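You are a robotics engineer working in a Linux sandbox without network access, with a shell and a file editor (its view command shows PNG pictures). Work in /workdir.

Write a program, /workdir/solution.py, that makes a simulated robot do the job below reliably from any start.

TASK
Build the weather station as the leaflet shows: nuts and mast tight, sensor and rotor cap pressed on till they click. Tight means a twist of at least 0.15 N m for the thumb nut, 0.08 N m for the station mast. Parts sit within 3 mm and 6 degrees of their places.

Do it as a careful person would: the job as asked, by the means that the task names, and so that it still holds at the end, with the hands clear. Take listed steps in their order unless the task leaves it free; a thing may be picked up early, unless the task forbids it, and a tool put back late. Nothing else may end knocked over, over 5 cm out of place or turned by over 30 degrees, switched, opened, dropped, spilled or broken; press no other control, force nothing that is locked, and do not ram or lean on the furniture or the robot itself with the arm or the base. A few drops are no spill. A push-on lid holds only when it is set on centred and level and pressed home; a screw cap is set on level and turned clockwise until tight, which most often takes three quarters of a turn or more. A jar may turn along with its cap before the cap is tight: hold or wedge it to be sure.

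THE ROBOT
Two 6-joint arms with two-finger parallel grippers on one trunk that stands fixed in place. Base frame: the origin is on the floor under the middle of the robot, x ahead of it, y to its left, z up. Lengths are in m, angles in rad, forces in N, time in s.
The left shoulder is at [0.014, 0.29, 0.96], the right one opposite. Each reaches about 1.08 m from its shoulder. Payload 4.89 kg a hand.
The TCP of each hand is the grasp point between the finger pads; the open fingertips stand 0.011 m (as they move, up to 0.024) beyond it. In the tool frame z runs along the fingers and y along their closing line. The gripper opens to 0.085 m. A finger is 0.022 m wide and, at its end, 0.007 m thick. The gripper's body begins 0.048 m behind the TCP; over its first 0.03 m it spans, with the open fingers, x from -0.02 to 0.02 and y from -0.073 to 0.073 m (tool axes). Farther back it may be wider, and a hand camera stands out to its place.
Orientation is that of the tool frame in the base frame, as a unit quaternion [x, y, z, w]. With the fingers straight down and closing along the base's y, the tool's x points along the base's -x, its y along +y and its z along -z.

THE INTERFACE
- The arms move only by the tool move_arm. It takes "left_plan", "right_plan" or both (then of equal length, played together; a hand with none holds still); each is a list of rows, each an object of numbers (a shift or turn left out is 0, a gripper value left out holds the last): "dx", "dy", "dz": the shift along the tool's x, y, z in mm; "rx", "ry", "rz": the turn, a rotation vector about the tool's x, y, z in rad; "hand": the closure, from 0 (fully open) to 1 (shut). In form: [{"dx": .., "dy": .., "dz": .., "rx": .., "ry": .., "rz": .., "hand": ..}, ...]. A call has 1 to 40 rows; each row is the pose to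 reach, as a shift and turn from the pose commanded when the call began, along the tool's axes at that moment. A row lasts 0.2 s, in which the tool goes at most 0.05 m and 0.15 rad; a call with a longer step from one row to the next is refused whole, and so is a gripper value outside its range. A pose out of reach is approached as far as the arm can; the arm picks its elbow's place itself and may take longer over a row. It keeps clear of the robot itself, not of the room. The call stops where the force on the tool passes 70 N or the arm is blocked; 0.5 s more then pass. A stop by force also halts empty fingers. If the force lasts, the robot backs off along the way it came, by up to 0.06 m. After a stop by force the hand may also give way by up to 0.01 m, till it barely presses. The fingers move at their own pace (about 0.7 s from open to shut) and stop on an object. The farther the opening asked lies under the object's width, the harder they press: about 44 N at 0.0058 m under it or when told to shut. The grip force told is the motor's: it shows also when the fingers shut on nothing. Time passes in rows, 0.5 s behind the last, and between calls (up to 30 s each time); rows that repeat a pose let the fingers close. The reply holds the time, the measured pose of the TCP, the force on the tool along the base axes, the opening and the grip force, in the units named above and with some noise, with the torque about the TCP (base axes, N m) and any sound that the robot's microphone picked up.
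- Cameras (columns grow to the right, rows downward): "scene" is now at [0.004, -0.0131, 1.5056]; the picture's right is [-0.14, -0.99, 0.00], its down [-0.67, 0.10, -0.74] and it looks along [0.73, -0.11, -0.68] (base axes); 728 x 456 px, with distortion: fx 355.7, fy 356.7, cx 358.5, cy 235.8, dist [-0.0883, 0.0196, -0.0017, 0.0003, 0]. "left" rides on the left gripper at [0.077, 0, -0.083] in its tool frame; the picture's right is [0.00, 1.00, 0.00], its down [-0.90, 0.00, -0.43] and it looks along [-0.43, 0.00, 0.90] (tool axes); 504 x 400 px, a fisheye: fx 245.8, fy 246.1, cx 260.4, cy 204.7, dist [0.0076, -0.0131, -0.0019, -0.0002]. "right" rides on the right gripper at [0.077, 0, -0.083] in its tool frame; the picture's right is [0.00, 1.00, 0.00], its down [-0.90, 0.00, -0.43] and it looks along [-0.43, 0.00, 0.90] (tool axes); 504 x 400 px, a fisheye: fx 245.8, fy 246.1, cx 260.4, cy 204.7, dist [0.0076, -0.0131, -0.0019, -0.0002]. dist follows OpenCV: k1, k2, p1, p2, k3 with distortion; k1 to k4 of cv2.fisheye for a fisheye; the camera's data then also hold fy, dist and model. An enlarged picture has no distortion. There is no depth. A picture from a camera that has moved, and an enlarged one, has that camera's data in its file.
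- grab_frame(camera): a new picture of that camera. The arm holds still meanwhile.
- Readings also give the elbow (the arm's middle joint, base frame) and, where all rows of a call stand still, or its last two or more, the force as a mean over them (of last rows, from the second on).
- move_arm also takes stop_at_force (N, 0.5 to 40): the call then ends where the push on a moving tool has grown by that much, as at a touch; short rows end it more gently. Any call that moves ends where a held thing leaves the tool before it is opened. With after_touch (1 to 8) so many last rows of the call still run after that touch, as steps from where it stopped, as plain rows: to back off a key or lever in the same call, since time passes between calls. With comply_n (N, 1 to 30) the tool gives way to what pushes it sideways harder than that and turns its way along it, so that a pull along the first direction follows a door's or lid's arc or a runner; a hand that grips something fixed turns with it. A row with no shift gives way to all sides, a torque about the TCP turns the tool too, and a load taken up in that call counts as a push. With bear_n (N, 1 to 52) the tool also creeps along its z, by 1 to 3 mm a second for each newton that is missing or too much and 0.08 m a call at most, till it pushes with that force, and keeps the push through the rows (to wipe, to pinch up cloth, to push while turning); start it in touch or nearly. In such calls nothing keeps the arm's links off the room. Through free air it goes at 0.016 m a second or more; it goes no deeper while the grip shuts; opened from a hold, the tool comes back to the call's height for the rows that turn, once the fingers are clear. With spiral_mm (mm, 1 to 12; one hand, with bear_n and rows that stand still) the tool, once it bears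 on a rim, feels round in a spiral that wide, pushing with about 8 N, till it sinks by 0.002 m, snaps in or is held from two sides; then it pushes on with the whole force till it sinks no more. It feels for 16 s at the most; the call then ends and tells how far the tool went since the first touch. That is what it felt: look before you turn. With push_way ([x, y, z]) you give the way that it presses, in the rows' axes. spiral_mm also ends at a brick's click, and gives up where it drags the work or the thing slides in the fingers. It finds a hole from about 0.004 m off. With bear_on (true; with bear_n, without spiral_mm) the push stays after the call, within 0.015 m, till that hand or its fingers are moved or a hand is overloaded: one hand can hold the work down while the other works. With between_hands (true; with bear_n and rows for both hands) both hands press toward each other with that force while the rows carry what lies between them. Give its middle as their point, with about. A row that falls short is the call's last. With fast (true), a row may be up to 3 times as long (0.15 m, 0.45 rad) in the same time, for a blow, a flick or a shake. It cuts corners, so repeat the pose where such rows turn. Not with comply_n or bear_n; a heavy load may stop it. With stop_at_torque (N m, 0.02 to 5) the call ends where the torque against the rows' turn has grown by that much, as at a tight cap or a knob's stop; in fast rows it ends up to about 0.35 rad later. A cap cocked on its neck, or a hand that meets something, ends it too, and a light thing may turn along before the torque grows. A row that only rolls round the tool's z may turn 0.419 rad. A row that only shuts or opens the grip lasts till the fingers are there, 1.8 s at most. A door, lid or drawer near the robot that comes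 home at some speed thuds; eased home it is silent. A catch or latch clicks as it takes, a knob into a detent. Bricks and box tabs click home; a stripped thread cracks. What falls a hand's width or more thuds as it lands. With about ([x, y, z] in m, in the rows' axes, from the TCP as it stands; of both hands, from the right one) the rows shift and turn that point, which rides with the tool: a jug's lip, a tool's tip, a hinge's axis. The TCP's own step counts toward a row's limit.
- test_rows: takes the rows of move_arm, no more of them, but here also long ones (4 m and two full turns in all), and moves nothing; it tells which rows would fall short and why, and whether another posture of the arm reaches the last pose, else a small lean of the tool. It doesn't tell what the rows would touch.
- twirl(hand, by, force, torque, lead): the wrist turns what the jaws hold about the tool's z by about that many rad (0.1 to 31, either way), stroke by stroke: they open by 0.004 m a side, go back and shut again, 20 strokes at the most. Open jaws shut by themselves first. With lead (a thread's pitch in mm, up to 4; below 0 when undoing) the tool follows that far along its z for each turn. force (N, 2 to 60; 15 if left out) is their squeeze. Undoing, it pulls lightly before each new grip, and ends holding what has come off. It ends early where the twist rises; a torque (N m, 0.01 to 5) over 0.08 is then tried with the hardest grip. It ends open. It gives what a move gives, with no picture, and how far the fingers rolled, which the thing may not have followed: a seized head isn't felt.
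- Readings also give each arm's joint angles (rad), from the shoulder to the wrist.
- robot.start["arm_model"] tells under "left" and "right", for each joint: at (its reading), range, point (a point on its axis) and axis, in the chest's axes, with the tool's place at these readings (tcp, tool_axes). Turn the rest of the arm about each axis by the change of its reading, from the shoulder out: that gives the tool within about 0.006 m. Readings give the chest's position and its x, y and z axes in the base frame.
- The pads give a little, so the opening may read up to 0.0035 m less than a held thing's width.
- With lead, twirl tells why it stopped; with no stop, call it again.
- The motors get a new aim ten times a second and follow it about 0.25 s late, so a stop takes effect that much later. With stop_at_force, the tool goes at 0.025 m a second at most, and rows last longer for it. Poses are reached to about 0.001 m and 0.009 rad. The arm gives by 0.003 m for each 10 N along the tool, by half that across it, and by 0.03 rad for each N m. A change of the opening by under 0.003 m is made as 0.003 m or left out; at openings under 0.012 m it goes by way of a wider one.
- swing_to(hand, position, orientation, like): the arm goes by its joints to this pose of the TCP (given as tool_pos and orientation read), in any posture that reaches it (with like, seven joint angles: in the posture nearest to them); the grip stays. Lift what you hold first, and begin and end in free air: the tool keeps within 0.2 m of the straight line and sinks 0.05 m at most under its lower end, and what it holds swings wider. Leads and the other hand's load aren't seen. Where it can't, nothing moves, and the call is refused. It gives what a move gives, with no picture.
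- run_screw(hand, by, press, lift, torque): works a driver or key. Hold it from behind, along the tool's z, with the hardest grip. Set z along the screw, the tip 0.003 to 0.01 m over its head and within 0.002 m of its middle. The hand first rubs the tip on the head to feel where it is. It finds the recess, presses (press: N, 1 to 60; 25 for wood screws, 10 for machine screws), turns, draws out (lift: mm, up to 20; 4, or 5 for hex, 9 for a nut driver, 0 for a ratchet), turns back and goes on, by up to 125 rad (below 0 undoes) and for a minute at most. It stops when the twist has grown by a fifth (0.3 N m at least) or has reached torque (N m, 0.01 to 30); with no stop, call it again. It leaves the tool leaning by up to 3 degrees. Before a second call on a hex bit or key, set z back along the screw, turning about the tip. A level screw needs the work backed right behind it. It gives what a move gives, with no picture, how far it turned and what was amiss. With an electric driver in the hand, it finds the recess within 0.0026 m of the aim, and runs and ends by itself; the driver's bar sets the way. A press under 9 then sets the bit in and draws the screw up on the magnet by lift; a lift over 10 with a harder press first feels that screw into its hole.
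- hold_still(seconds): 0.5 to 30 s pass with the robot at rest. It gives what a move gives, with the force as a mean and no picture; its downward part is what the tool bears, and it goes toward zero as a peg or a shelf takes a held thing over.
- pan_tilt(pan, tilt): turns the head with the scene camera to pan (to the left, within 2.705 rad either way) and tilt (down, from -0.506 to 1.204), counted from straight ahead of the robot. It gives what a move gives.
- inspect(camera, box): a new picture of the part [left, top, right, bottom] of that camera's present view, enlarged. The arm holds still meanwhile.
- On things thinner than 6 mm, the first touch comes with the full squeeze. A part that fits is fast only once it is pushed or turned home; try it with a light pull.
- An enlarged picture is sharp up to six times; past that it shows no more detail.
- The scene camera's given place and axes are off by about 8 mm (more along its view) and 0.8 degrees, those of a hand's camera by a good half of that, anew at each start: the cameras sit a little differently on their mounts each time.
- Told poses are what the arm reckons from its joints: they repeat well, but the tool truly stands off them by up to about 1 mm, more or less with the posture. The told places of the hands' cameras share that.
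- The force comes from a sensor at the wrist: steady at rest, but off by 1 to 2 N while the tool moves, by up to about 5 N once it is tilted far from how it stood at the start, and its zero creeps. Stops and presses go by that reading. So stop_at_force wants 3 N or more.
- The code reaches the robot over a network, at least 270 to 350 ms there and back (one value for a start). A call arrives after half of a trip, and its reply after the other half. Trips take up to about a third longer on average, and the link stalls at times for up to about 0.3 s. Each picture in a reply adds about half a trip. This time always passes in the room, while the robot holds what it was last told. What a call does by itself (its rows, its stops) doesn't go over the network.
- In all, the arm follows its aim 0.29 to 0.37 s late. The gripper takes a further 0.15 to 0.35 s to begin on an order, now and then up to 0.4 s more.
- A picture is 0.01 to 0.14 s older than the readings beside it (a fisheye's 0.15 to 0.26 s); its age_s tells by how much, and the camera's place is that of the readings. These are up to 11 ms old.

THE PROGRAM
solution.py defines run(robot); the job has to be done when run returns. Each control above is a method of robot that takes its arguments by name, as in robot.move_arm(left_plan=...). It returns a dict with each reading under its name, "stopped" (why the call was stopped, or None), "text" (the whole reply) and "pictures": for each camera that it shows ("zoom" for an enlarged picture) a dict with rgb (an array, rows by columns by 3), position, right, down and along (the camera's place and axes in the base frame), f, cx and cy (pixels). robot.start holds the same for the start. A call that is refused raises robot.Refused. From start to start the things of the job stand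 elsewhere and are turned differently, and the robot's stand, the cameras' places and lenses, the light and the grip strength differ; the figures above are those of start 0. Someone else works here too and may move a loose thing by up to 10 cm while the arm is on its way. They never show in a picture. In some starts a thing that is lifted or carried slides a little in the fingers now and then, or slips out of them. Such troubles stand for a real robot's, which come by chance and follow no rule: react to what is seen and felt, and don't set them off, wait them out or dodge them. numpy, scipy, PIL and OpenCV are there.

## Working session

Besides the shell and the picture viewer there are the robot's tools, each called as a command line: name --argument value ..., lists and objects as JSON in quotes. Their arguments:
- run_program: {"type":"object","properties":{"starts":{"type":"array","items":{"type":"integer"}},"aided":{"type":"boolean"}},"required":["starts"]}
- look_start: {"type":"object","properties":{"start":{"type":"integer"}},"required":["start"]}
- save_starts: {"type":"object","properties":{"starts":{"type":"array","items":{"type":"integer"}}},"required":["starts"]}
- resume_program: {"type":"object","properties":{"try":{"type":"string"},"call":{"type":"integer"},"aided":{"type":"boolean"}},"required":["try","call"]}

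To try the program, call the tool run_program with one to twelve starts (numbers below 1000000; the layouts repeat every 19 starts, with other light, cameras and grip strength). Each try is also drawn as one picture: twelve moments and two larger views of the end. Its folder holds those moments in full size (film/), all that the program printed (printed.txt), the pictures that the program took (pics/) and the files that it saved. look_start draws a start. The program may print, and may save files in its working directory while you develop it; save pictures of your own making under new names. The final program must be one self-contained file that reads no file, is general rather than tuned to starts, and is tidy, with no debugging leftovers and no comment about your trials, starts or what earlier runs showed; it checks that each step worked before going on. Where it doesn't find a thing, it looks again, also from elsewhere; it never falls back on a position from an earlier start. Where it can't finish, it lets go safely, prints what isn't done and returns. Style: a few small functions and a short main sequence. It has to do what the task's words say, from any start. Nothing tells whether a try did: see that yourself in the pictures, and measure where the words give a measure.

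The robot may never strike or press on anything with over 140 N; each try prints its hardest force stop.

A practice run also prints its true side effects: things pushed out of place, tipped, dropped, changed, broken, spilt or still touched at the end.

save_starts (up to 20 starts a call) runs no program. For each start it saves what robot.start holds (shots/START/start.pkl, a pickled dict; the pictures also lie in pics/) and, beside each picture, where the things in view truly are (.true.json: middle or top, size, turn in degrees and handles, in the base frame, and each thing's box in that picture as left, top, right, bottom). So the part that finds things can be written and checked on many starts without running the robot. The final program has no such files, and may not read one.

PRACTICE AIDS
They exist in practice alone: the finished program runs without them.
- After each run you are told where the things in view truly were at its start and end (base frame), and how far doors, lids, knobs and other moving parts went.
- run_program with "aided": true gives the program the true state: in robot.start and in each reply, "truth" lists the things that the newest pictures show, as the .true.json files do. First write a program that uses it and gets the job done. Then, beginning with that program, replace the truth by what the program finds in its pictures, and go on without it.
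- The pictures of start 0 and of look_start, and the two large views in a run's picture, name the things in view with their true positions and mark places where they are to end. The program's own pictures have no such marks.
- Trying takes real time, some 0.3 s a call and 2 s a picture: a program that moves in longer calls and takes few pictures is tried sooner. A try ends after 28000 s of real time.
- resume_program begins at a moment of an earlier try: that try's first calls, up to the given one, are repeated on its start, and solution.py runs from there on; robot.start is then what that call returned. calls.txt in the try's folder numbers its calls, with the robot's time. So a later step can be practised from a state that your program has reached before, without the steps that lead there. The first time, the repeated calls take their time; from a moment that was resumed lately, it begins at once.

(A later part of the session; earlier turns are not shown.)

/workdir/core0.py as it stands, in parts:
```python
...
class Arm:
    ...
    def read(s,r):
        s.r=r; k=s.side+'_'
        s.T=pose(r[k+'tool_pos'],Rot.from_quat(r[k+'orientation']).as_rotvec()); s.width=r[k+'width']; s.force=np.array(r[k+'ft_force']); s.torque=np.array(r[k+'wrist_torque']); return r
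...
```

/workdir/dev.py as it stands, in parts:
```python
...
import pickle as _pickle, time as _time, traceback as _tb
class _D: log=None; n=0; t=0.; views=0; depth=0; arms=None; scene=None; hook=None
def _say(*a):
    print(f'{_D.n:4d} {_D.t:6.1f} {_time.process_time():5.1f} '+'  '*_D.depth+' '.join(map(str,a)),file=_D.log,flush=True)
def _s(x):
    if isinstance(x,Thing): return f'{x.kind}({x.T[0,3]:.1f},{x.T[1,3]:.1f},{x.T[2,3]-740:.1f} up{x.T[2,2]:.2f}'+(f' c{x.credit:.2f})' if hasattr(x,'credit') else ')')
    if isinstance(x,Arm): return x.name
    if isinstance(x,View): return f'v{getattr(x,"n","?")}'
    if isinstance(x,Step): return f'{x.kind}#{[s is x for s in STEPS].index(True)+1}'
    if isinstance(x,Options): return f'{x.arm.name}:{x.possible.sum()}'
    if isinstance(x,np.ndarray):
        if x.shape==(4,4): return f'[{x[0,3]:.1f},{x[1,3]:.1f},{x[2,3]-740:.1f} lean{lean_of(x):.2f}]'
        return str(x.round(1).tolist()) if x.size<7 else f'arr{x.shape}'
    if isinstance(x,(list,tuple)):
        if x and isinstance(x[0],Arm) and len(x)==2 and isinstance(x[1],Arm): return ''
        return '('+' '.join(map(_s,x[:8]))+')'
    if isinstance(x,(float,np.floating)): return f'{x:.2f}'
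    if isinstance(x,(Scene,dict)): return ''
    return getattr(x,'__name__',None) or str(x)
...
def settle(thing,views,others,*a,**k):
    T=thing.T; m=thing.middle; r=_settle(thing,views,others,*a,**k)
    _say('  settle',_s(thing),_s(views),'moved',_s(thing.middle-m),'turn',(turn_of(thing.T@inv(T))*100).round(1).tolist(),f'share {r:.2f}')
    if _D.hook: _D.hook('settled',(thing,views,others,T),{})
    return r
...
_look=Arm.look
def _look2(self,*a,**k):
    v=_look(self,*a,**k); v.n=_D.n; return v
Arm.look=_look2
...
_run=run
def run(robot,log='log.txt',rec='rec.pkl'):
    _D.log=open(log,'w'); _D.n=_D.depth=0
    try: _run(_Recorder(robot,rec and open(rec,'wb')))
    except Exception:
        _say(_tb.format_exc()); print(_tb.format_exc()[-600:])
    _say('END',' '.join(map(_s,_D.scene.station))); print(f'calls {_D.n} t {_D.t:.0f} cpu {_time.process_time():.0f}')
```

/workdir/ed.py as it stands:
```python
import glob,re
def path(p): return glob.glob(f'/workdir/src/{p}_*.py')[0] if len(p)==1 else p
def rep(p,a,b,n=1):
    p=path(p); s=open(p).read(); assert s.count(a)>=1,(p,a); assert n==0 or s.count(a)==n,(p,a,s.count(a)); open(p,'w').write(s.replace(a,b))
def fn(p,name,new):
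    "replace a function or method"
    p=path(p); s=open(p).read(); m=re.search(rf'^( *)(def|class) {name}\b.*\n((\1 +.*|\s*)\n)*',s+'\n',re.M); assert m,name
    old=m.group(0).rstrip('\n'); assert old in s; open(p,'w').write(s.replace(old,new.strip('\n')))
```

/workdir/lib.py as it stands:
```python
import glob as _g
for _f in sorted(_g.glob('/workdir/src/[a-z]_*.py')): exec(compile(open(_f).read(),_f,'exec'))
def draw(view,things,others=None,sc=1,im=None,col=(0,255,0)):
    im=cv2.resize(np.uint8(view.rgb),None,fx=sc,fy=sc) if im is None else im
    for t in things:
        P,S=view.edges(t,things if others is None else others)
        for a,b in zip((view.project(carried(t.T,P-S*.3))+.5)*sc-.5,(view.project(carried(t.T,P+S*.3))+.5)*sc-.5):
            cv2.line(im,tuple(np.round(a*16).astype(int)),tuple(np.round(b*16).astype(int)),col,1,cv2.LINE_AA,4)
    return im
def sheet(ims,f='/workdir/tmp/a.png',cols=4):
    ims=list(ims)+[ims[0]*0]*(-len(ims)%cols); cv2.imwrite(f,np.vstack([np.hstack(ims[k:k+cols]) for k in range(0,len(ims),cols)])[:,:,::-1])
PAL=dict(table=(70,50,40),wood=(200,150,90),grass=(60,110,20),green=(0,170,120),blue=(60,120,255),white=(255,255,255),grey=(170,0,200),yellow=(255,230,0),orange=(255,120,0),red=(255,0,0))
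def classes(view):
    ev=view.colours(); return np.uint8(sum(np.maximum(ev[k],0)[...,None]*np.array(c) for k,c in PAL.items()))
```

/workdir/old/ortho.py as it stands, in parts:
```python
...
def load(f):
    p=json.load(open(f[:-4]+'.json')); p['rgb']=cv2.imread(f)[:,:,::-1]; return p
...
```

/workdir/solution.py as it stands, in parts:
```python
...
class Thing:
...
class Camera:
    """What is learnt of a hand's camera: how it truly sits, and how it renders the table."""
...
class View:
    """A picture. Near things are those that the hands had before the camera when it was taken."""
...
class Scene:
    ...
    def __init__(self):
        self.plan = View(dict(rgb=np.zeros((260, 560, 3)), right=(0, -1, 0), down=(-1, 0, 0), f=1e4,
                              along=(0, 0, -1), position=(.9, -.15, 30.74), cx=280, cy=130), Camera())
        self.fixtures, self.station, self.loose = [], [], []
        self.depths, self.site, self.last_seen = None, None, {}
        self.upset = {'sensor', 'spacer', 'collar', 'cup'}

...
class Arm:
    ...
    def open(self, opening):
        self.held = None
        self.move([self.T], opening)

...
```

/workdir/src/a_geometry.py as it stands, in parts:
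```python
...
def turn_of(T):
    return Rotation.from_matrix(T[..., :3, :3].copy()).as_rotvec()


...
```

```bash
cd /workdir && ls -la runs/020_start76 runs/020_start80 runs/020_start91 | head -60; df -h . | tail -1; free -m; nproc; cat mock.py
```

```text
runs/020_start76:
total 45304
drwxr-xr-x  4 agent agent     4096 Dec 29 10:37 .
drwxr-xr-x 61 agent agent     4096 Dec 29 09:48 ..
-rw-r--r--  1 agent agent    11961 Jan  1  1970 calls.txt
drwxr-xr-x  2 agent agent     4096 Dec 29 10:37 film
-rw-r--r--  1 agent agent  1752672 Jan  1  1970 film.png
-rw-r--r--  1 agent agent    72650 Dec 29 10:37 log.txt
drwxr-xr-x  2 agent agent    12288 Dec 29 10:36 pics
-rw-r--r--  1 agent agent      522 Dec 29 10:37 printed.txt
-rw-r--r--  1 agent agent 44424873 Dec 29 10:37 rec.pkl
-rw-r--r--  1 agent agent    88322 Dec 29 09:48 solution.py

runs/020_start80:
total 51528
drwxr-xr-x  4 agent agent     4096 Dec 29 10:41 .
drwxr-xr-x 61 agent agent     4096 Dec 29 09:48 ..
-rw-r--r--  1 agent agent    14240 Jan  1  1970 calls.txt
drwxr-xr-x  2 agent agent     4096 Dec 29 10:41 film
-rw-r--r--  1 agent agent  1778755 Jan  1  1970 film.png
-rw-r--r--  1 agent agent    85354 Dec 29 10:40 log.txt
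drwxr-xr-x  2 agent agent    12288 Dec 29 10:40 pics
-rw-r--r--  1 agent agent      608 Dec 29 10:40 printed.txt
-rw-r--r--  1 agent agent 50750130 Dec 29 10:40 rec.pkl
-rw-r--r--  1 agent agent    88322 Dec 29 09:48 solution.py

runs/020_start91:
total 92084
drwxr-xr-x  4 agent agent     4096 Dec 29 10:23 .
drwxr-xr-x 61 agent agent     4096 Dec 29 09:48 ..
-rw-r--r--  1 agent agent    14750 Jan  1  1970 calls.txt
drwxr-xr-x  2 agent agent     4096 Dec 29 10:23 film
-rw-r--r--  1 agent agent  1851793 Jan  1  1970 film.png
-rw-r--r--  1 agent agent    51433 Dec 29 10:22 log.txt
drwxr-xr-x  2 agent agent    20480 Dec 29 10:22 pics
-rw-r--r--  1 agent agent      242 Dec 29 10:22 printed.txt
-rw-r--r--  1 agent agent 92229946 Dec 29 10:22 rec.pkl
-rw-r--r--  1 agent agent    88322 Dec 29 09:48 solution.py
/dev/vda        252G  2.6G   79G   4% /
               total        used        free      shared  buff/cache   available
Mem:            3984         302        3754          13         101        3681
Swap:              0           0           0
2
import sys,pickle,time,io
exec(open('/workdir/lib.py').read())
exec(compile(open('/workdir/dev.py').read(),'/workdir/dev.py','exec'))
def world(k):
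    g=pickle.load(open('/workdir/tmp/good.pkl','rb'))[k]; h=pickle.load(open('/workdir/tmp/things.pkl','rb'))[k]
    W=[Thing(a,T) for a,T in g]
    for a,T in h:
        if a=='spacer' and sum(t.kind==a for t in W)<6 and all(norm(t.T[:3,3]-T[:3,3])>15 for t in W): W.append(Thing(a,T))
    for t in W:
        if t.T[2,2]>.98 and t.kind in KIT and t.kind not in('vane','cup'):
            t.T=pose(np.r_[t.T[:2,3],TABLE+8*(t.T[2,3]>744)])@spin(turn_of(t.T)[2])
        t.T=lifted(t.T,max(TABLE-t.corners[:,2].min(),0))
        while t.kind in KIT and min(o.distance(carried(t.T,t.shape.points)).min() for o in W if o.kind in FIXTURES)<-1 and t.kind!='mast': t.T=lifted(t.T,.5)
    return W
BASE=np.array([90.,76,61])
def rgb_of(c):
    c=dict(steel='white',sky='white',dim='grey').get(c,c); a,b,l=COLOURS[c][0]
    return (BASE+4)*np.exp(np.array([a+l,l,b+l]))-4
LIGHT=unit(np.array([.3,.4,1]))
def render(C,f,c,size,things,rng):
    w,h=size; u,v=np.meshgrid(np.arange(w),np.arange(h)); D=np.float32(np.dstack([(u-c[0])/f,(v-c[1])/f,np.ones((h,w))])@C[:3,:3].T); E=C[:3,3]
    depth=(TABLE-E[2])/np.minimum(D[...,2],-1e-3); P=E+D*depth[...,None]
    on=(P[...,0]>545)&(P[...,0]<1200)&(P[...,1]>-850)&(P[...,1]<450)
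    im=np.where(on[...,None],BASE*(1+.04*np.sin(P[...,0]/3))[...,None],rgb_of('grass')).astype(np.float32)
    for t in things:
        B=inv(t.T); e=point(B,E)
        for j,(V,Q,col) in enumerate(zip(t.shape.solids,t.shape.planes,t.shape.colours)):
            L=carried(inv(C)@t.T,V)
            if L[:,2].max()<5: continue
            px=c+f*L[:,:2]/np.maximum(L[:,2:],5); a=np.clip(px.min(0)-1,0,size).astype(int); b=np.clip(px.max(0)+2,0,size).astype(int)
            if (b-a).min()<1: continue
            sl=np.s_[a[1]:b[1],a[0]:b[0]]; d=np.float32(D[sl]@B[:3,:3].T)
            st=np.float32(Q[:,:3]@e+Q[:,3]); rate=d@np.float32(Q[:,:3].T)+1e-9; s=-st/rate
            en=np.where(rate<0,s,-1e9); k=en.argmax(2); en=en.max(2); lv=np.where(rate>0,s,1e9).min(2)
            hit=(en<lv)&(en>0)&(en<depth[sl])
            if not hit.any(): continue
            N=Q[k[hit],:3]; X=e+d[hit]*en[hit][:,None]
            shade=.62+.42*np.clip(N@t.T[:3,:3].T@LIGHT,-.2,1)
            colr=rgb_of(col)*shade[:,None]*(.8 if col in('steel','dim') else 1)*(.6 if t.kind in('finger','palm') else 1)
            for Ln in t.shape.lines:
                m=Ln.mean(0); n=unit(np.cross(Ln[1]-Ln[0],Ln[2]-Ln[1])); ins=abs((X-m)@n)<.2
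                if ins.any():
                    out=np.cross(np.roll(Ln,-1,0)-Ln,n); ins[ins]=((X[ins][:,None]-Ln)*out).sum(2).max(1)<0; colr[ins]*=.45 if t.kind!='cup' else .75
            if t.kind=='foot' and j==0: colr[(abs(X[:,0])<45)&(abs(X[:,1]+44)<6)&(X[:,0]%6<2.5)&(X[:,2]>13)]=200
            im[sl][hit]=colr; depth[sl][hit]=en[hit]
    return np.uint8(np.clip(cv2.GaussianBlur(im,(0,0),.7)+rng.normal(0,2,im.shape),0,255))
class Mock:
    class Refused(Exception): pass
    def __init__(s,k,slip=0,someone=0):
        s.rng=np.random.default_rng(k); s.W=world(k%19); s.t=0; s.slip=slip; s.someone=someone; s.station=[]; s.notes=[]
        s.T=dict(left=down((550,105,1055)),right=down((537,-407,1049))); s.w=dict(left=85.,right=85.); s.held=dict(left=None,right=None)
        s.E={a:pose(s.rng.normal(0,2.5,3),s.rng.normal(0,.005,3)) for a in s.T}
        lens=dict(f=246.,cx=260.4,cy=204.7,rgb=np.zeros((400,504,3),np.uint8)); s.start=s.reply(); s.start['pictures']=dict(left=lens,right=lens)
        s.arm={a:object.__new__(Arm) for a in s.T}
        for a,A in s.arm.items(): A.side=1 if a=='left' else -1; A.base=np.array([60.,420*A.side,960])
        s.foot=next(t for t in s.W if t.kind=='foot')
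    def note(s,*a): _say('MOCK',*a); s.notes.append(' '.join(map(str,a)))
    def reply(s,stopped=None,heard=None,pictures={}):
        s.t+=.9; r=dict(t=s.t,stopped=stopped,heard=heard,pictures=pictures,text='\n'.join(x for x in(stopped,heard) if x))
        for a in s.T: r.update({a+'_tool_pos':(s.T[a][:3,3]/1000).round(4).tolist(),a+'_orientation':Rotation.from_matrix(s.T[a][:3,:3]).as_quat().round(3).tolist(),a+'_width':round(s.w[a]/1000,4),a+'_ft_force':[0,0,0]})
        return r
    def inspect(s,camera,box):
        l,t,r,b=box
        if r-l<8 or b-t<8: raise s.Refused('bad box')
        a=(np.array([[l,t],[r,t],[l,b],[r,b],[(l+r)/2,t],[(l+r)/2,b],[l,(t+b)/2],[r,(t+b)/2]])-(260.4,204.7))/246; th=norm(a,axis=1,keepdims=True); q=unit(a)*np.tan(th)
        lo,hi=q.min(0),q.max(0); f=504/(hi-lo).max(); size=np.round((hi-lo)*f).astype(int); C=s.T[camera]@MOUNT
        hands=[x for a in s.T for x in hand_things(s.T[a],s.w[a])[:2+(a!=camera)]]
        rgb=render(C@s.E[camera],f,-lo*f,size,s.W+hands,s.rng)
        return dict(text='',pictures=dict(zoom=dict(rgb=rgb,f=f,cx=-lo[0]*f,cy=-lo[1]*f,position=C[:3,3]/1000,right=C[:3,0],down=C[:3,1],along=C[:3,2])))
    def seats(s,t):
        for st in STEPS:
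            host=next((x for x in [s.foot]+s.station if x.kind==st.host),None)
            if st.kind==t.kind and host and not any(x is not t and x.kind==t.kind and norm(x.T[:3,3]-(host.T@st.offset)[:3,3])<9 for x in s.station): yield st,host.T@st.offset
    def floor(s,t):
        if t.kind in('spacer','collar') and t.T[2,2]<-.9:
            F=pose(2*t.shape.middle)@FLIPPED; t.T=t.T@F
            for a,h in s.held.items():
                if h and h[0] is t: s.held[a]=t,h[1]@F
        near=[(norm(t.T[:2,3]-S[:2,3]),st,S) for st,S in s.seats(t) if norm(t.T[:2,3]-S[:2,3])<8 and t.T[2,2]>.97]
        if near:
            d,st,S=min(near,key=lambda e:e[2][2,3]); h=t.T[2,3]-S[2,3]
            if h>-4: return (h-st.entry if d>.9 and h>st.entry-2 else h-st.proud),st,S
        return t.corners[:,2].min()-TABLE,None,None
    def fingers(s,a,w):
        T=s.T[a]; heard=None
        if s.held[a]:
            if w>s.w[a]+1:
                t=s.held[a][0]; s.held[a]=None; s.w[a]=w
                if t not in s.station and not any(h and h[0] is t for h in s.held.values()):
                    d,st,S=s.floor(t); t.T=lifted(t.T,-d)
                    if st:
                        if t not in s.station: s.station.append(t); s.note('seated',t.kind,'off',norm(t.T[:2,3]-S[:2,3]).round(2),'drop',round(d,1))
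                        t.T=min(S@spin(np.arange(0,6.28,.01)) if st.host=='mast' else alike(t.kind,S),key=lambda X:norm(X-t.T)); t.T=lifted(t.T,st.proud)
                    elif abs(d)>3: s.note('DROP',t.kind,round(d,1))
                    if not st and min(abs(R[2,2]-t.T[2,2]) for R in RESTS[t.kind])>.3: s.note('topples',t.kind); t.T=resting(t.kind,RESTS[t.kind][0],1.,np.r_[t.middle[:2],TABLE]).T
            return
        s.t+=abs(w-s.w[a])/120
        if w<s.w[a]:
            tip=fingertip(20); pad=box(np.arange(-11,11.1,1),np.arange(-s.w[a]/2,s.w[a]/2,.25),np.arange(-14,24.1,1.5))
            for t in sorted(s.W,key=lambda t:t.distance(point(T,(0,0,18))[None])[0])[:1]:
                ins=pad[t.distance(carried(T,pad))<0]; ins=ins[ins[:,2]<fingertip(np.ptp(ins[:,1]))] if len(ins) else ins
                if len(ins) and np.ptp(ins[:,1])>w:
                    mid=(ins[:,1].max()+ins[:,1].min())/2
                    if abs(mid)>1.5: s.note('grip off centre',t.kind,round(mid,1))
                    if t not in s.station: t.T=pose(-mid*T[:3,1])@t.T
                    s.w[a]=np.ptp(ins[:,1])-.3; s.held[a]=t,inv(T)@t.T; return
        s.w[a]=w
    def move_arm(s,left_plan=None,right_plan=None,stop_at_force=None,bear_n=None,spiral_mm=None,push_way=None,stop_at_torque=None):
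        a='left' if left_plan else 'right'; rows=left_plan or right_plan; T0=s.T[a]; last=np.eye(4); A=s.arm[a]
        if not 1<=len(rows)<=40: raise s.Refused('rows')
        Ds=[pose([r[k] for k in('dx','dy','dz')],[r[k] for k in('rx','ry','rz')]) for r in rows]
        for D in Ds:
            if norm((inv(last)@D)[:3,3])>50 or norm(turn_of(inv(last)@D))>.15: s.note('STEP TOO LONG',norm((inv(last)@D)[:3,3]),norm(turn_of(inv(last)@D))); raise s.Refused('step too long')
            last=D
        if 'hand' in rows[0]: s.fingers(a,85*(1-rows[0]['hand']))
        if stop_at_torque: s.t+=3; return s.reply('the torque grew')
        if bear_n and not spiral_mm: s.t+=2; s.station[-1].T=lifted(s.station[-1].T,-1.4); return s.reply(heard='snap')
        if spiral_mm and s.held[a]:
            t=s.held[a][0]; d,st,S=s.floor(t); s.t+=8; s.note('spiral',t.kind,st and norm(t.T[:2,3]-S[:2,3]).round(2))
            if st and norm(t.T[:2,3]-S[:2,3])<3: s.T[a]=pose(np.r_[S[:2,3]-t.T[:2,3],-4])@s.T[a]; t.T=s.T[a]@s.held[a][1]
            return s.reply('sank')
        hit=set()
        for D in Ds:
            T=T0@D; step=norm(T[:3,3]-s.T[a][:3,3]); s.t+=max(.2,step/25 if stop_at_force else 0); h=s.held[a]; sinking=T[2,3]<s.T[a][2,3]-.1
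            err=norm(A.links(A.joints(T[None]))[0][0]-T)
            if err>1: hit.add(f'unreachable')
            P=s.T[a]; s.T[a]=T
            if h:
                if h[0] in s.station and step>.5 and not sinking and T[2,3]-T0[2,3]>5: s.station.remove(h[0])
                h[0].T=T@h[1]; d=s.floor(h[0])[0]
                if d<-.3 and sinking:
                    s.T[a]=lifted(T,-d); h[0].T=s.T[a]@h[1]
                    if not stop_at_force: s.note('RAMMED',h[0].kind,round(d,1))
                    return s.reply('force')
                if s.slip and not stop_at_force and d>30 and h[0].kind!='foot' and s.rng.random()<s.slip:
                    t=h[0]; s.held[a]=None; s.w[a]=0
                    for _ in range(50):
                        t.T=resting(t.kind,RESTS[t.kind][s.rng.integers(len(RESTS[t.kind]))],s.rng.random()*6.3,np.r_[T[:2,3]+s.rng.normal(0,50,2),TABLE]).T
                        if t.T[0,3]>600 and min(o.distance(t.corners).min() for o in s.W if o is not t)>2: break
                    s.note('slip',_s(t)); return s.reply('the held thing left the tool','thud')
            if stop_at_force and not h and min(abs(s.w[a]-45),abs(s.w[a]-12))<.01:
                for t in s.W:
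                    if t.kind in KIT and A.gaps(T[None],hand_spheres(s.w[a]),[t],0)[0]<0: t.T=pose((T-P)[:3,3]*(1,1,0))@t.T
            sp=hand_spheres(s.w[a]); others=[t for t in s.W if not(h and t is h[0])]+hand_things(s.T[b:='left' if a=='right' else 'right'],s.w[b])
            if not h and stop_at_force and s.w[a]<1 and s.station and T[2,3]-24.4<s.station[-1].corners[:,2].max(): return s.reply('force')
            if A.gaps(T[None],sp,others)[0]<-.5: hit|={'hand hits '+t.kind+str(sp[(t.distance(carried(T,sp[:,:3]))-sp[:,3]).argmin()].round().tolist()) for t in others if A.gaps(T[None],sp,[t],0)[0]<-.5} or {'hand hits table'}
            if h and not stop_at_force: hit|={f'{h[0].kind} hits '+t.kind for t in others if norm(t.middle-h[0].middle)<t.shape.radius+h[0].shape.radius and t.kind!='finger' and t.distance(carried(h[0].T,h[0].shape.points[::5])).min()<-1.5}
        if hit: s.note('HIT',hit)
        return s.reply()
    def twirl(s,hand,by,lead,torque,**k):
        s.t+=100; s.w[hand]=dict(nut=32,mast=14)[s.station[-1].kind]; t=s.station[-1]; d={'nut':5.4,'mast':4}[t.kind]; t.T=lifted(t.T,-d); s.T[hand]=lifted(s.T[hand],-d)
        return s.reply('the twist at the wrist rose to the torque asked for')
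if __name__=='__main__':
    import os
    for k in map(int,sys.argv[1:]):
        m=Mock(k,float(os.environ.get('SLIP',0))); t0=time.process_time(); buf=io.StringIO()
        with contextlib.redirect_stdout(buf): run(m,f'/workdir/tmp/mock{k}.txt',None)
        bad=collections.Counter(n for n in m.notes if not n.startswith(('seated','slip')))
        out=buf.getvalue().split('\n'); out=[f'{l}x{n}' if n>1 else l for l,n in collections.Counter(out).items() if l]
        print(k,f'on:{len(m.station)} cpu {time.process_time()-t0:.0f}',' | '.join(out).replace('Trying again: ','')[-900:],list(bad)[:6],flush=True)
```

```bash
cd /workdir && python3 - <<'E'
from ed import *
rep('dev.py',"""    v=_look(self,*a,**k); v.n=_D.n; return v""",
"""    v=_look(self,*a,**k); v.n=_D.n; sc=self.scene
    L=lambda ts:[(t.kind,t.T) for t in ts]
    _snap('look',dict(side=self.name,error=self.camera.error,table=self.camera.table,near=L(v.near),fixtures=L(sc.fixtures),station=L(sc.station),loose=L(sc.loose),T=self.T,width=self.width,grasp=self.grasp if self.held else None))
    return v""")
rep('dev.py',"""def _s(x):""","""def _snap(what,d):
    if _D.snap: _pickle.dump((_D.n,what,d),_D.snap); _D.snap.flush()
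def _s(x):""")
rep('dev.py',"hook=None","hook=None; snap=None")
rep('dev.py',"""    if _D.hook: _D.hook('settled'""","""    _snap('settle',dict(kind=thing.kind,before=T,after=thing.T,views=[getattr(v,'n',0) for v in views],share=r))
    if _D.hook: _D.hook('settled'""")
rep('dev.py',"def run(robot,log='log.txt',rec='rec.pkl'):\n    _D.log=open(log,'w');","def run(robot,log='log.txt',rec='rec.pkl',snap='snap.pkl'):\n    _D.snap=snap and open(snap,'wb'); _D.log=open(log,'w');")
rep('mock.py',"f'/workdir/tmp/mock{k}.txt',None)","f'/workdir/tmp/mock{k}.txt',None,None)")
E
cat > replay.py <<'E'
"replay a recorded run with its own program, to make snap.pkl"
import sys,pickle,cv2
d=sys.argv[1]
src=open(d+'/solution.py').read().split('# ================= development footer')[0]
exec(compile(src,'sol','exec')); exec(open('/workdir/dev.py').read())
class R:
    class Refused(Exception): pass
    def __init__(s):
        s.f=open(d+'/rec.pkl','rb'); s.start=pickle.load(s.f)[2]
    def __getattr__(s,k):
        def f(**kw):
            c,a,r=pickle.load(s.f); assert c==k,(c,k)
            if isinstance(r,str): raise s.Refused(r)
            for p in r['pictures'].values(): p['rgb']=cv2.imdecode(p['rgb'],1)
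            return r
        return f
run(R(),'/tmp/replay.txt',None,d+'/snap.pkl')
E
cat >> lib.py <<'E'
import pickle
def stream(f):
    f=open(f,'rb')
    while True:
        try: yield pickle.load(f)
        except (EOFError,pickle.UnpicklingError): return
class Run:
    "a recorded run: R.view(n), R.things(n), R.settles, R.calls[n]"
    def __init__(s,name):
        s.dir=_g.glob(f'/workdir/runs/{name}*' if '_' in str(name) else f'/workdir/runs/*_start{name}')[0] if '_' in str(name) else sorted(_g.glob(f'/workdir/runs/*_start{name}'))[-1]
        s.calls=[c for c in stream(s.dir+'/rec.pkl') if not isinstance(c[2],str)]
        for c in s.calls[1:]:
            if c[0]!='inspect': c[2]['pictures']={}
        s.looks={}; s.settles=[]; s.cams={}
        for n,w,d in stream(s.dir+'/snap.pkl'):
            if w=='look': s.looks[n]=d
            elif w=='settle': s.settles.append((n,d))
        for n,d in s.looks.items():
            c=s.cams.setdefault(d['side'],Camera()); c.error,c.table=d['error'],d['table']
    def view(s,n):
        p=dict(s.calls[n][2]['pictures']['zoom']); p['rgb']=cv2.imdecode(p['rgb'],1); d=s.looks[n]
        v=View(p,s.cams[d['side']],[Thing(*t) for t in d['near']]); v.n=n; return v
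    def things(s,n,groups=('fixtures','station','loose')): return [Thing(*t) for g in groups for t in s.looks[n][g]]
    def after(s,n): return min([m for m in s.looks if m>n] or [n])
    def pic(s,n,sc=1,size=504,later=True):
        v=s.view(n); th=s.things(s.after(n) if later else n); im=draw(v,th,sc=sc)
        for m,d in s.settles:
            if d['views'][-1]==n: im=draw(v,[Thing(d['kind'],d['after'])],[t for t in th if t.kind!=d['kind'] or norm(t.T-d['after'])>10],sc=sc,im=im,col=(255,0,255)) if not (v.near and v.near[-1].kind==d['kind']) else draw(View_without(v),[Thing(d['kind'],d['after'])],[],sc=sc,im=im,col=(255,0,255))
        out=np.zeros((int(size*sc),int(size*sc),3),np.uint8); im=im[:len(out),:len(out)]; out[:im.shape[0],:im.shape[1]]=im
        cv2.putText(out,str(n),(5,20),0,.6,(255,255,0),2); return out
def View_without(v):
    import copy; v=copy.copy(v); v.near=v.near[:-1]; return v
E
(OMP_NUM_THREADS=1 python3 replay.py runs/020_start76 | tail -1; OMP_NUM_THREADS=1 python3 replay.py runs/020_start91 | tail -1) & (OMP_NUM_THREADS=1 python3 replay.py runs/020_start80 | tail -1); wait; ls -la runs/020*/snap.pkl
```

```text
calls 574 t 1599 cpu 49
calls 678 t 1921 cpu 65
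calls 707 t 1764 cpu 120
-rw-r--r-- 1 agent agent  688741 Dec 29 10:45 runs/020_start76/snap.pkl
-rw-r--r-- 1 agent agent  784235 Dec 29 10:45 runs/020_start80/snap.pkl
-rw-r--r-- 1 agent agent 1309051 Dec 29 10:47 runs/020_start91/snap.pkl
```

```bash
cd /workdir && grep -n "settle foot" runs/020_start76/log.txt | cut -c1-150 | sed 's/   */ /g' | head -30; echo; grep -n "settle foot" runs/020_start91/log.txt | cut -c1-150 | sed 's/   */ /g' | head -24
```

```text
31: 65 151.2 14.8 settle foot(877.0,-192.5,-2.0 up1.00 c0.86) (v63 v65) moved [-0.1, -0.2, -2.1] turn [-0.0, -0.0, 3.8] share 0.76
55: 87 200.9 18.2 settle foot(877.0,-192.5,-2.0 up1.00 c0.86) (v85 v87) moved [0.0, 0.1, -2.0] turn [0.0, -0.0, 4.0] share 0.75
62: 89 207.1 19.1 settle foot(877.1,-192.4,-1.9 up1.00 c1.25) (v85 v87 v89) moved [0.0, 0.1, -2.0] turn [-0.0, -0.0, -0.0] share 0.74
67: 95 220.9 19.2 settle foot(700.1,-88.8,31.0 up1.00) (v95) moved [-0.3, 0.0, -0.1] turn [0.1, -0.3, -0.4] share 0.65
73: 103 236.4 20.3 settle foot(700.8,-91.1,-2.3 up1.00 c1.13) (v101 v103) moved [0.1, 0.1, -1.5] turn [-0.0, -0.0, 0.7] share 0.81
92: 117 274.6 22.8 settle foot(702.2,-91.5,-2.3 up1.00 c1.31) (v117) moved [1.4, -0.5, -2.3] turn [-0.0, 0.0, -0.7] share 0.87
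96: 119 277.9 23.2 settle foot(702.2,-91.6,-2.7 up1.00 c1.31) (v117 v119) moved [-0.0, -0.1, -0.4] turn [0.0, 0.0, -0.1] share 0.78
121: 139 323.1 26.9 settle foot(700.9,-91.2,-3.1 up1.00 c1.31) (v139) moved [-1.3, 0.4, -0.4] turn [-0.0, -0.0, 0.8] share 0.92
125: 141 326.5 27.2 settle foot(700.9,-90.9,-2.9 up1.00 c1.31) (v139 v141) moved [-0.0, 0.3, 0.2] turn [-0.1, -0.1, 0.0] share 0.75
146: 161 379.0 30.6 settle foot(700.7,-91.0,-3.0 up1.00 c1.31) (v161) moved [-0.1, -0.0, -0.1] turn [-0.0, -0.0, -0.1] share 0.92
150: 163 381.8 31.0 settle foot(700.8,-90.7,-2.6 up1.00 c1.31) (v161 v163) moved [-0.0, 0.3, 0.4] turn [-0.1, -0.1, 0.0] share 0.83
171: 183 434.2 33.5 settle foot(701.3,-90.4,-3.3 up1.00 c1.31) (v183) moved [0.5, 0.4, -0.7] turn [-0.0, -0.0, -0.2] share 0.94
175: 185 436.9 33.9 settle foot(701.2,-90.6,-4.0 up1.00 c1.31) (v183 v185) moved [-0.1, -0.2, -0.7] turn [0.0, -0.0, -0.2] share 0.83
187: 195 469.5 34.1 settle foot(701.2,-90.3,-3.3 up1.00 c1.31) (v195) moved [-0.1, 0.3, 0.8] turn [-0.0, -0.0, 0.2] share 0.93
191: 197 472.2 34.3 settle foot(701.2,-90.5,-3.8 up1.00 c1.31) (v195 v197) moved [-0.0, -0.2, -0.6] turn [0.0, -0.0, -0.1] share 0.85
203: 207 506.3 34.5 settle foot(701.0,-90.1,-3.2 up1.00 c1.31) (v207) moved [-0.2, 0.4, 0.6] turn [-0.0, -0.0, 0.1] share 0.93
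207: 209 509.0 34.9 settle foot(701.0,-90.3,-3.9 up1.00 c1.31) (v207 v209) moved [0.0, -0.3, -0.7] turn [0.0, -0.1, -0.0] share 0.83
241: 237 586.3 37.5 settle foot(701.1,-90.4,-3.2 up1.00 c1.31) (v237) moved [0.1, -0.0, 0.7] turn [-0.0, -0.0, -0.0] share 0.94
245: 239 589.0 37.8 settle foot(701.0,-90.5,-3.5 up1.00 c1.31) (v237 v239) moved [-0.1, -0.2, -0.3] turn [0.0, -0.0, 0.0] share 0.90
273: 262 646.3 40.4 settle foot(701.2,-90.4,-2.7 up1.00 c1.31) (v262) moved [0.2, 0.1, 0.8] turn [-0.0, 0.0, 0.0] share 0.62
277: 264 649.0 40.7 settle foot(701.2,-90.4,-2.8 up1.00 c1.31) (v262 v264) moved [-0.1, 0.0, -0.1] turn [0.0, -0.0, -0.1] share 0.61
289: 274 693.8 41.0 settle foot(694.7,-92.3,-2.8 up1.00 c1.31) (v274) moved [-6.5, -2.0, 0.0] turn [0.0, 0.0, 0.8] share 0.58
293: 276 696.5 41.2 settle foot(694.6,-92.4,-2.9 up1.00 c1.31) (v274 v276) moved [-0.1, -0.1, -0.1] turn [0.0, 0.0, 0.0] share 0.59
305: 286 729.7 41.5 settle foot(694.6,-92.8,-2.7 up1.00 c1.31) (v286) moved [-0.0, -0.4, 0.2] turn [0.0, -0.0, 0.2] share 0.63
309: 288 732.4 41.7 settle foot(694.5,-92.7,-2.9 up1.00 c1.31) (v286 v288) moved [-0.1, 0.0, -0.2] turn [0.0, -0.0, -0.1] share 0.60
343: 316 800.9 44.0 settle foot(694.4,-92.5,-3.1 up1.00 c1.31) (v316) moved [-0.1, 0.2, -0.2] turn [-0.0, 0.0, 0.1] share 0.66
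347: 318 803.6 44.3 settle foot(694.4,-92.4,-3.1 up1.00 c1.31) (v316 v318) moved [-0.0, 0.0, -0.0] turn [0.0, 0.0, 0.0] share 0.64
359: 328 859.0 44.6 settle foot(692.2,-94.7,-2.6 up1.00 c1.31) (v328) moved [-2.1, -2.3, 0.5] turn [-0.0, 0.0, 2.0] share 0.54
363: 330 861.8 44.9 settle foot(691.6,-96.9,-2.9 up1.00 c1.31) (v328 v330) moved [-0.7, -2.2, -0.3] turn [-0.0, 0.0, -0.0] share 0.60
375: 340 892.6 45.2 settle foot(691.3,-96.4,-3.0 up1.00 c1.31) (v340) moved [-0.3, 0.5, -0.1] turn [-0.0, 0.0, 0.5] share 0.64

31: 65 152.7 14.2 settle foot(783.8,-153.8,-3.6 up1.00 c1.13) (v63 v65) moved [-0.1, -0.3, -1.9] turn [-0.0, 0.0, -0.1] share 0.81
56: 85 196.6 18.1 settle foot(783.8,-153.9,-2.6 up1.00 c1.12) (v83 v85) moved [0.0, 0.0, -1.3] turn [-0.0, -0.0, -0.1] share 0.70
64: 87 200.8 19.0 settle foot(783.9,-153.8,-2.4 up1.00 c1.20) (v83 v85 v87) moved [0.1, 0.1, -2.4] turn [-0.0, 0.0, 0.0] share 0.68
69: 93 212.4 19.2 settle foot(684.7,-133.4,29.5 up1.00) (v93) moved [0.3, -0.2, -2.1] turn [1.2, 0.1, 0.6] share 0.66
75: 101 227.4 20.3 settle foot(684.6,-135.2,-3.5 up1.00 c1.16) (v99 v101) moved [-0.1, 0.1, -1.8] turn [-0.0, 0.0, -0.2] share 0.80
95: 114 258.7 23.1 settle foot(685.5,-134.8,-3.4 up1.00 c1.30) (v114) moved [0.9, 0.4, -3.5] turn [0.0, 0.0, 0.2] share 0.87
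99: 116 262.7 23.4 settle foot(685.5,-134.9,-3.4 up1.00 c1.30) (v114 v116) moved [0.0, -0.1, 0.0] turn [0.1, 0.1, -0.0] share 0.74
111: 126 312.5 23.6 settle foot(683.3,-133.7,-3.9 up1.00 c1.30) (v126) moved [-2.1, 1.2, -0.5] turn [0.0, 0.0, 0.2] share 0.88
115: 128 316.5 24.0 settle foot(683.3,-133.5,-3.6 up1.00 c1.30) (v126 v128) moved [0.0, 0.2, 0.3] turn [-0.1, 0.1, 0.0] share 0.73
145: 154 377.1 27.2 settle foot(682.3,-133.9,-4.0 up1.00 c1.30) (v154) moved [-1.0, -0.4, -0.4] turn [-0.0, -0.0, -0.2] share 0.91
149: 156 379.7 27.6 settle foot(682.4,-134.0,-4.1 up1.00 c1.30) (v154 v156) moved [-0.0, -0.0, -0.1] turn [-0.1, -0.0, 0.0] share 0.89
170: 178 435.4 30.5 settle foot(682.6,-134.2,-4.1 up1.00 c1.30) (v178) moved [0.3, -0.2, -0.0] turn [0.0, -0.0, -0.1] share 0.92
174: 180 438.0 30.7 settle foot(682.8,-134.3,-3.7 up1.00 c1.30) (v178 v180) moved [0.2, -0.2, 0.4] turn [0.1, 0.1, 0.1] share 0.78
195: 197 479.8 32.8 settle foot(681.7,-132.9,-4.4 up1.00 c1.30) (v197) moved [-1.0, 1.5, -0.7] turn [-0.0, 0.0, -0.0] share 0.93
199: 199 482.6 33.1 settle foot(681.9,-132.9,-4.3 up1.00 c1.30) (v197 v199) moved [0.1, -0.0, 0.0] turn [-0.0, -0.0, 0.2] share 0.81
223: 218 531.9 35.9 settle foot(682.2,-133.9,-4.1 up1.00 c1.30) (v218) moved [0.3, -1.0, 0.3] turn [0.0, -0.0, -0.1] share 0.93
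227: 220 534.9 36.2 settle foot(682.2,-133.6,-3.7 up1.00 c1.30) (v218 v220) moved [-0.0, 0.3, 0.3] turn [-0.1, -0.0, 0.1] share 0.85
265: 256 624.5 40.5 settle foot(682.6,-133.7,-3.1 up1.00 c1.30) (v256) moved [0.4, -0.1, 0.7] turn [0.0, 0.0, 0.2] share 0.90
269: 258 627.7 40.9 settle foot(682.8,-134.0,-2.0 up1.00 c1.30) (v256 v258) moved [0.2, -0.4, 1.1] turn [0.1, -0.0, -0.1] share 0.75
507: 553 1444.6 130.2 settle foot(683.3,-134.9,-3.2 up1.00 c1.30) (v553) moved [0.5, -0.9, -1.2] turn [-0.0, -0.0, 0.1] share 0.87
511: 555 1447.4 130.6 settle foot(683.1,-135.0,-3.1 up1.00 c1.30) (v553 v555) moved [-0.2, -0.0, 0.1] turn [-0.0, 0.0, 0.1] share 0.81
541: 578 1500.4 133.4 settle foot(682.7,-133.7,-3.3 up1.00 c1.30) (v578) moved [-0.5, 1.2, -0.1] turn [0.0, 0.0, -0.1] share 0.91
545: 580 1503.2 133.8 settle foot(682.7,-133.5,-2.9 up1.00 c1.30) (v578 v580) moved [0.0, 0.3, 0.4] turn [-0.1, 0.0, -0.1] share 0.82
```

```bash
cd /workdir && cat > tmp/s.py <<'E'
exec(open('/workdir/lib.py').read())
R=Run(76)
for a,c in R.cams.items(): print(a,c.error[:3,3].round(2),turn_of(c.error).round(4))
sheet([R.pic(n,1.3) for n in (101,103,117,119,183,185)],cols=3)
E
python3 tmp/s.py; grep -h "locate +" runs/020_start76/log.txt | cut -c19-90 | sed 's/   */ /g;s/ -[a-z].*//' | head -12;  grep -h "locate +" runs/020_start91/log.txt | cut -c19-90 | sed 's/   */ /g;s/ -[a-z].*//' | head -16
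```

```text
left [6.01 2.39 1.29] [-0.0039 -0.0066  0.0042]
right [2.9  1.33 1.61] [ 0.0045 -0.002   0.0061]
 locate +mast(860.4,-528.5,7.7 up1.00 c1.08)
 locate +foot(877.0,-192.5,0.0 up1.00 c1.26)
 locate +louvre(716.3,-93.7,0.3 up1.00 c1.29)
 locate +foot(877.0,-192.5,0.0 up1.00 c1.25)
 locate +foot(700.8,-91.1,0.0 up1.00 c1.31)
 locate +sensor(945.2,195.8,10.1 up-0.00 c1.14)
 locate +spacer(801.1,-101.7,0.9 up1.00 c1.22)
 locate +spacer(696.6,72.2,1.8 up1.00 c1.27)
 locate +louvre(786.8,75.5,1.3 up1.00 c1.18)
 locate +louvre(890.4,-195.2,0.5 up1.00 c1.32)
 locate +louvre(995.6,-585.7,0.6 up1.00 c1.32)
 locate +louvre(889.4,-195.5,0.6 up1.00 c1.31)
 locate +mast(859.9,-530.3,6.7 up1.00 c1.07)
 locate +foot(783.8,-153.8,0.0 up1.00 c1.31)
 locate +louvre(649.2,-134.3,0.0 up1.00 c1.35)
 locate +foot(783.8,-153.9,0.0 up1.00 c1.20)
 locate +foot(684.6,-135.2,0.1 up1.00 c1.30)
 locate +sensor(637.1,169.9,8.5 up0.00 c1.15)
 locate +spacer(736.7,-11.5,0.1 up1.00 c1.28)
 locate +spacer(843.6,5.1,0.0 up1.00 c1.32)
 locate +louvre(981.0,-599.8,0.0 up1.00 c1.33)
 locate +spacer(929.9,-36.5,0.0 up1.00 c1.33)
 locate +spacer(647.3,269.5,0.2 up1.00 c1.26)
 locate +spacer(977.9,176.7,0.0 up1.00 c1.25)
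 locate +louvre(653.9,60.2,15.8 up1.00 c0.63)
 locate +louvre(654.7,56.4,15.8 up1.00 c0.64)
 locate +louvre(654.4,57.7,16.3 up1.00 c0.62)
 locate +louvre(654.8,56.3,15.9 up1.00 c0.61)
```

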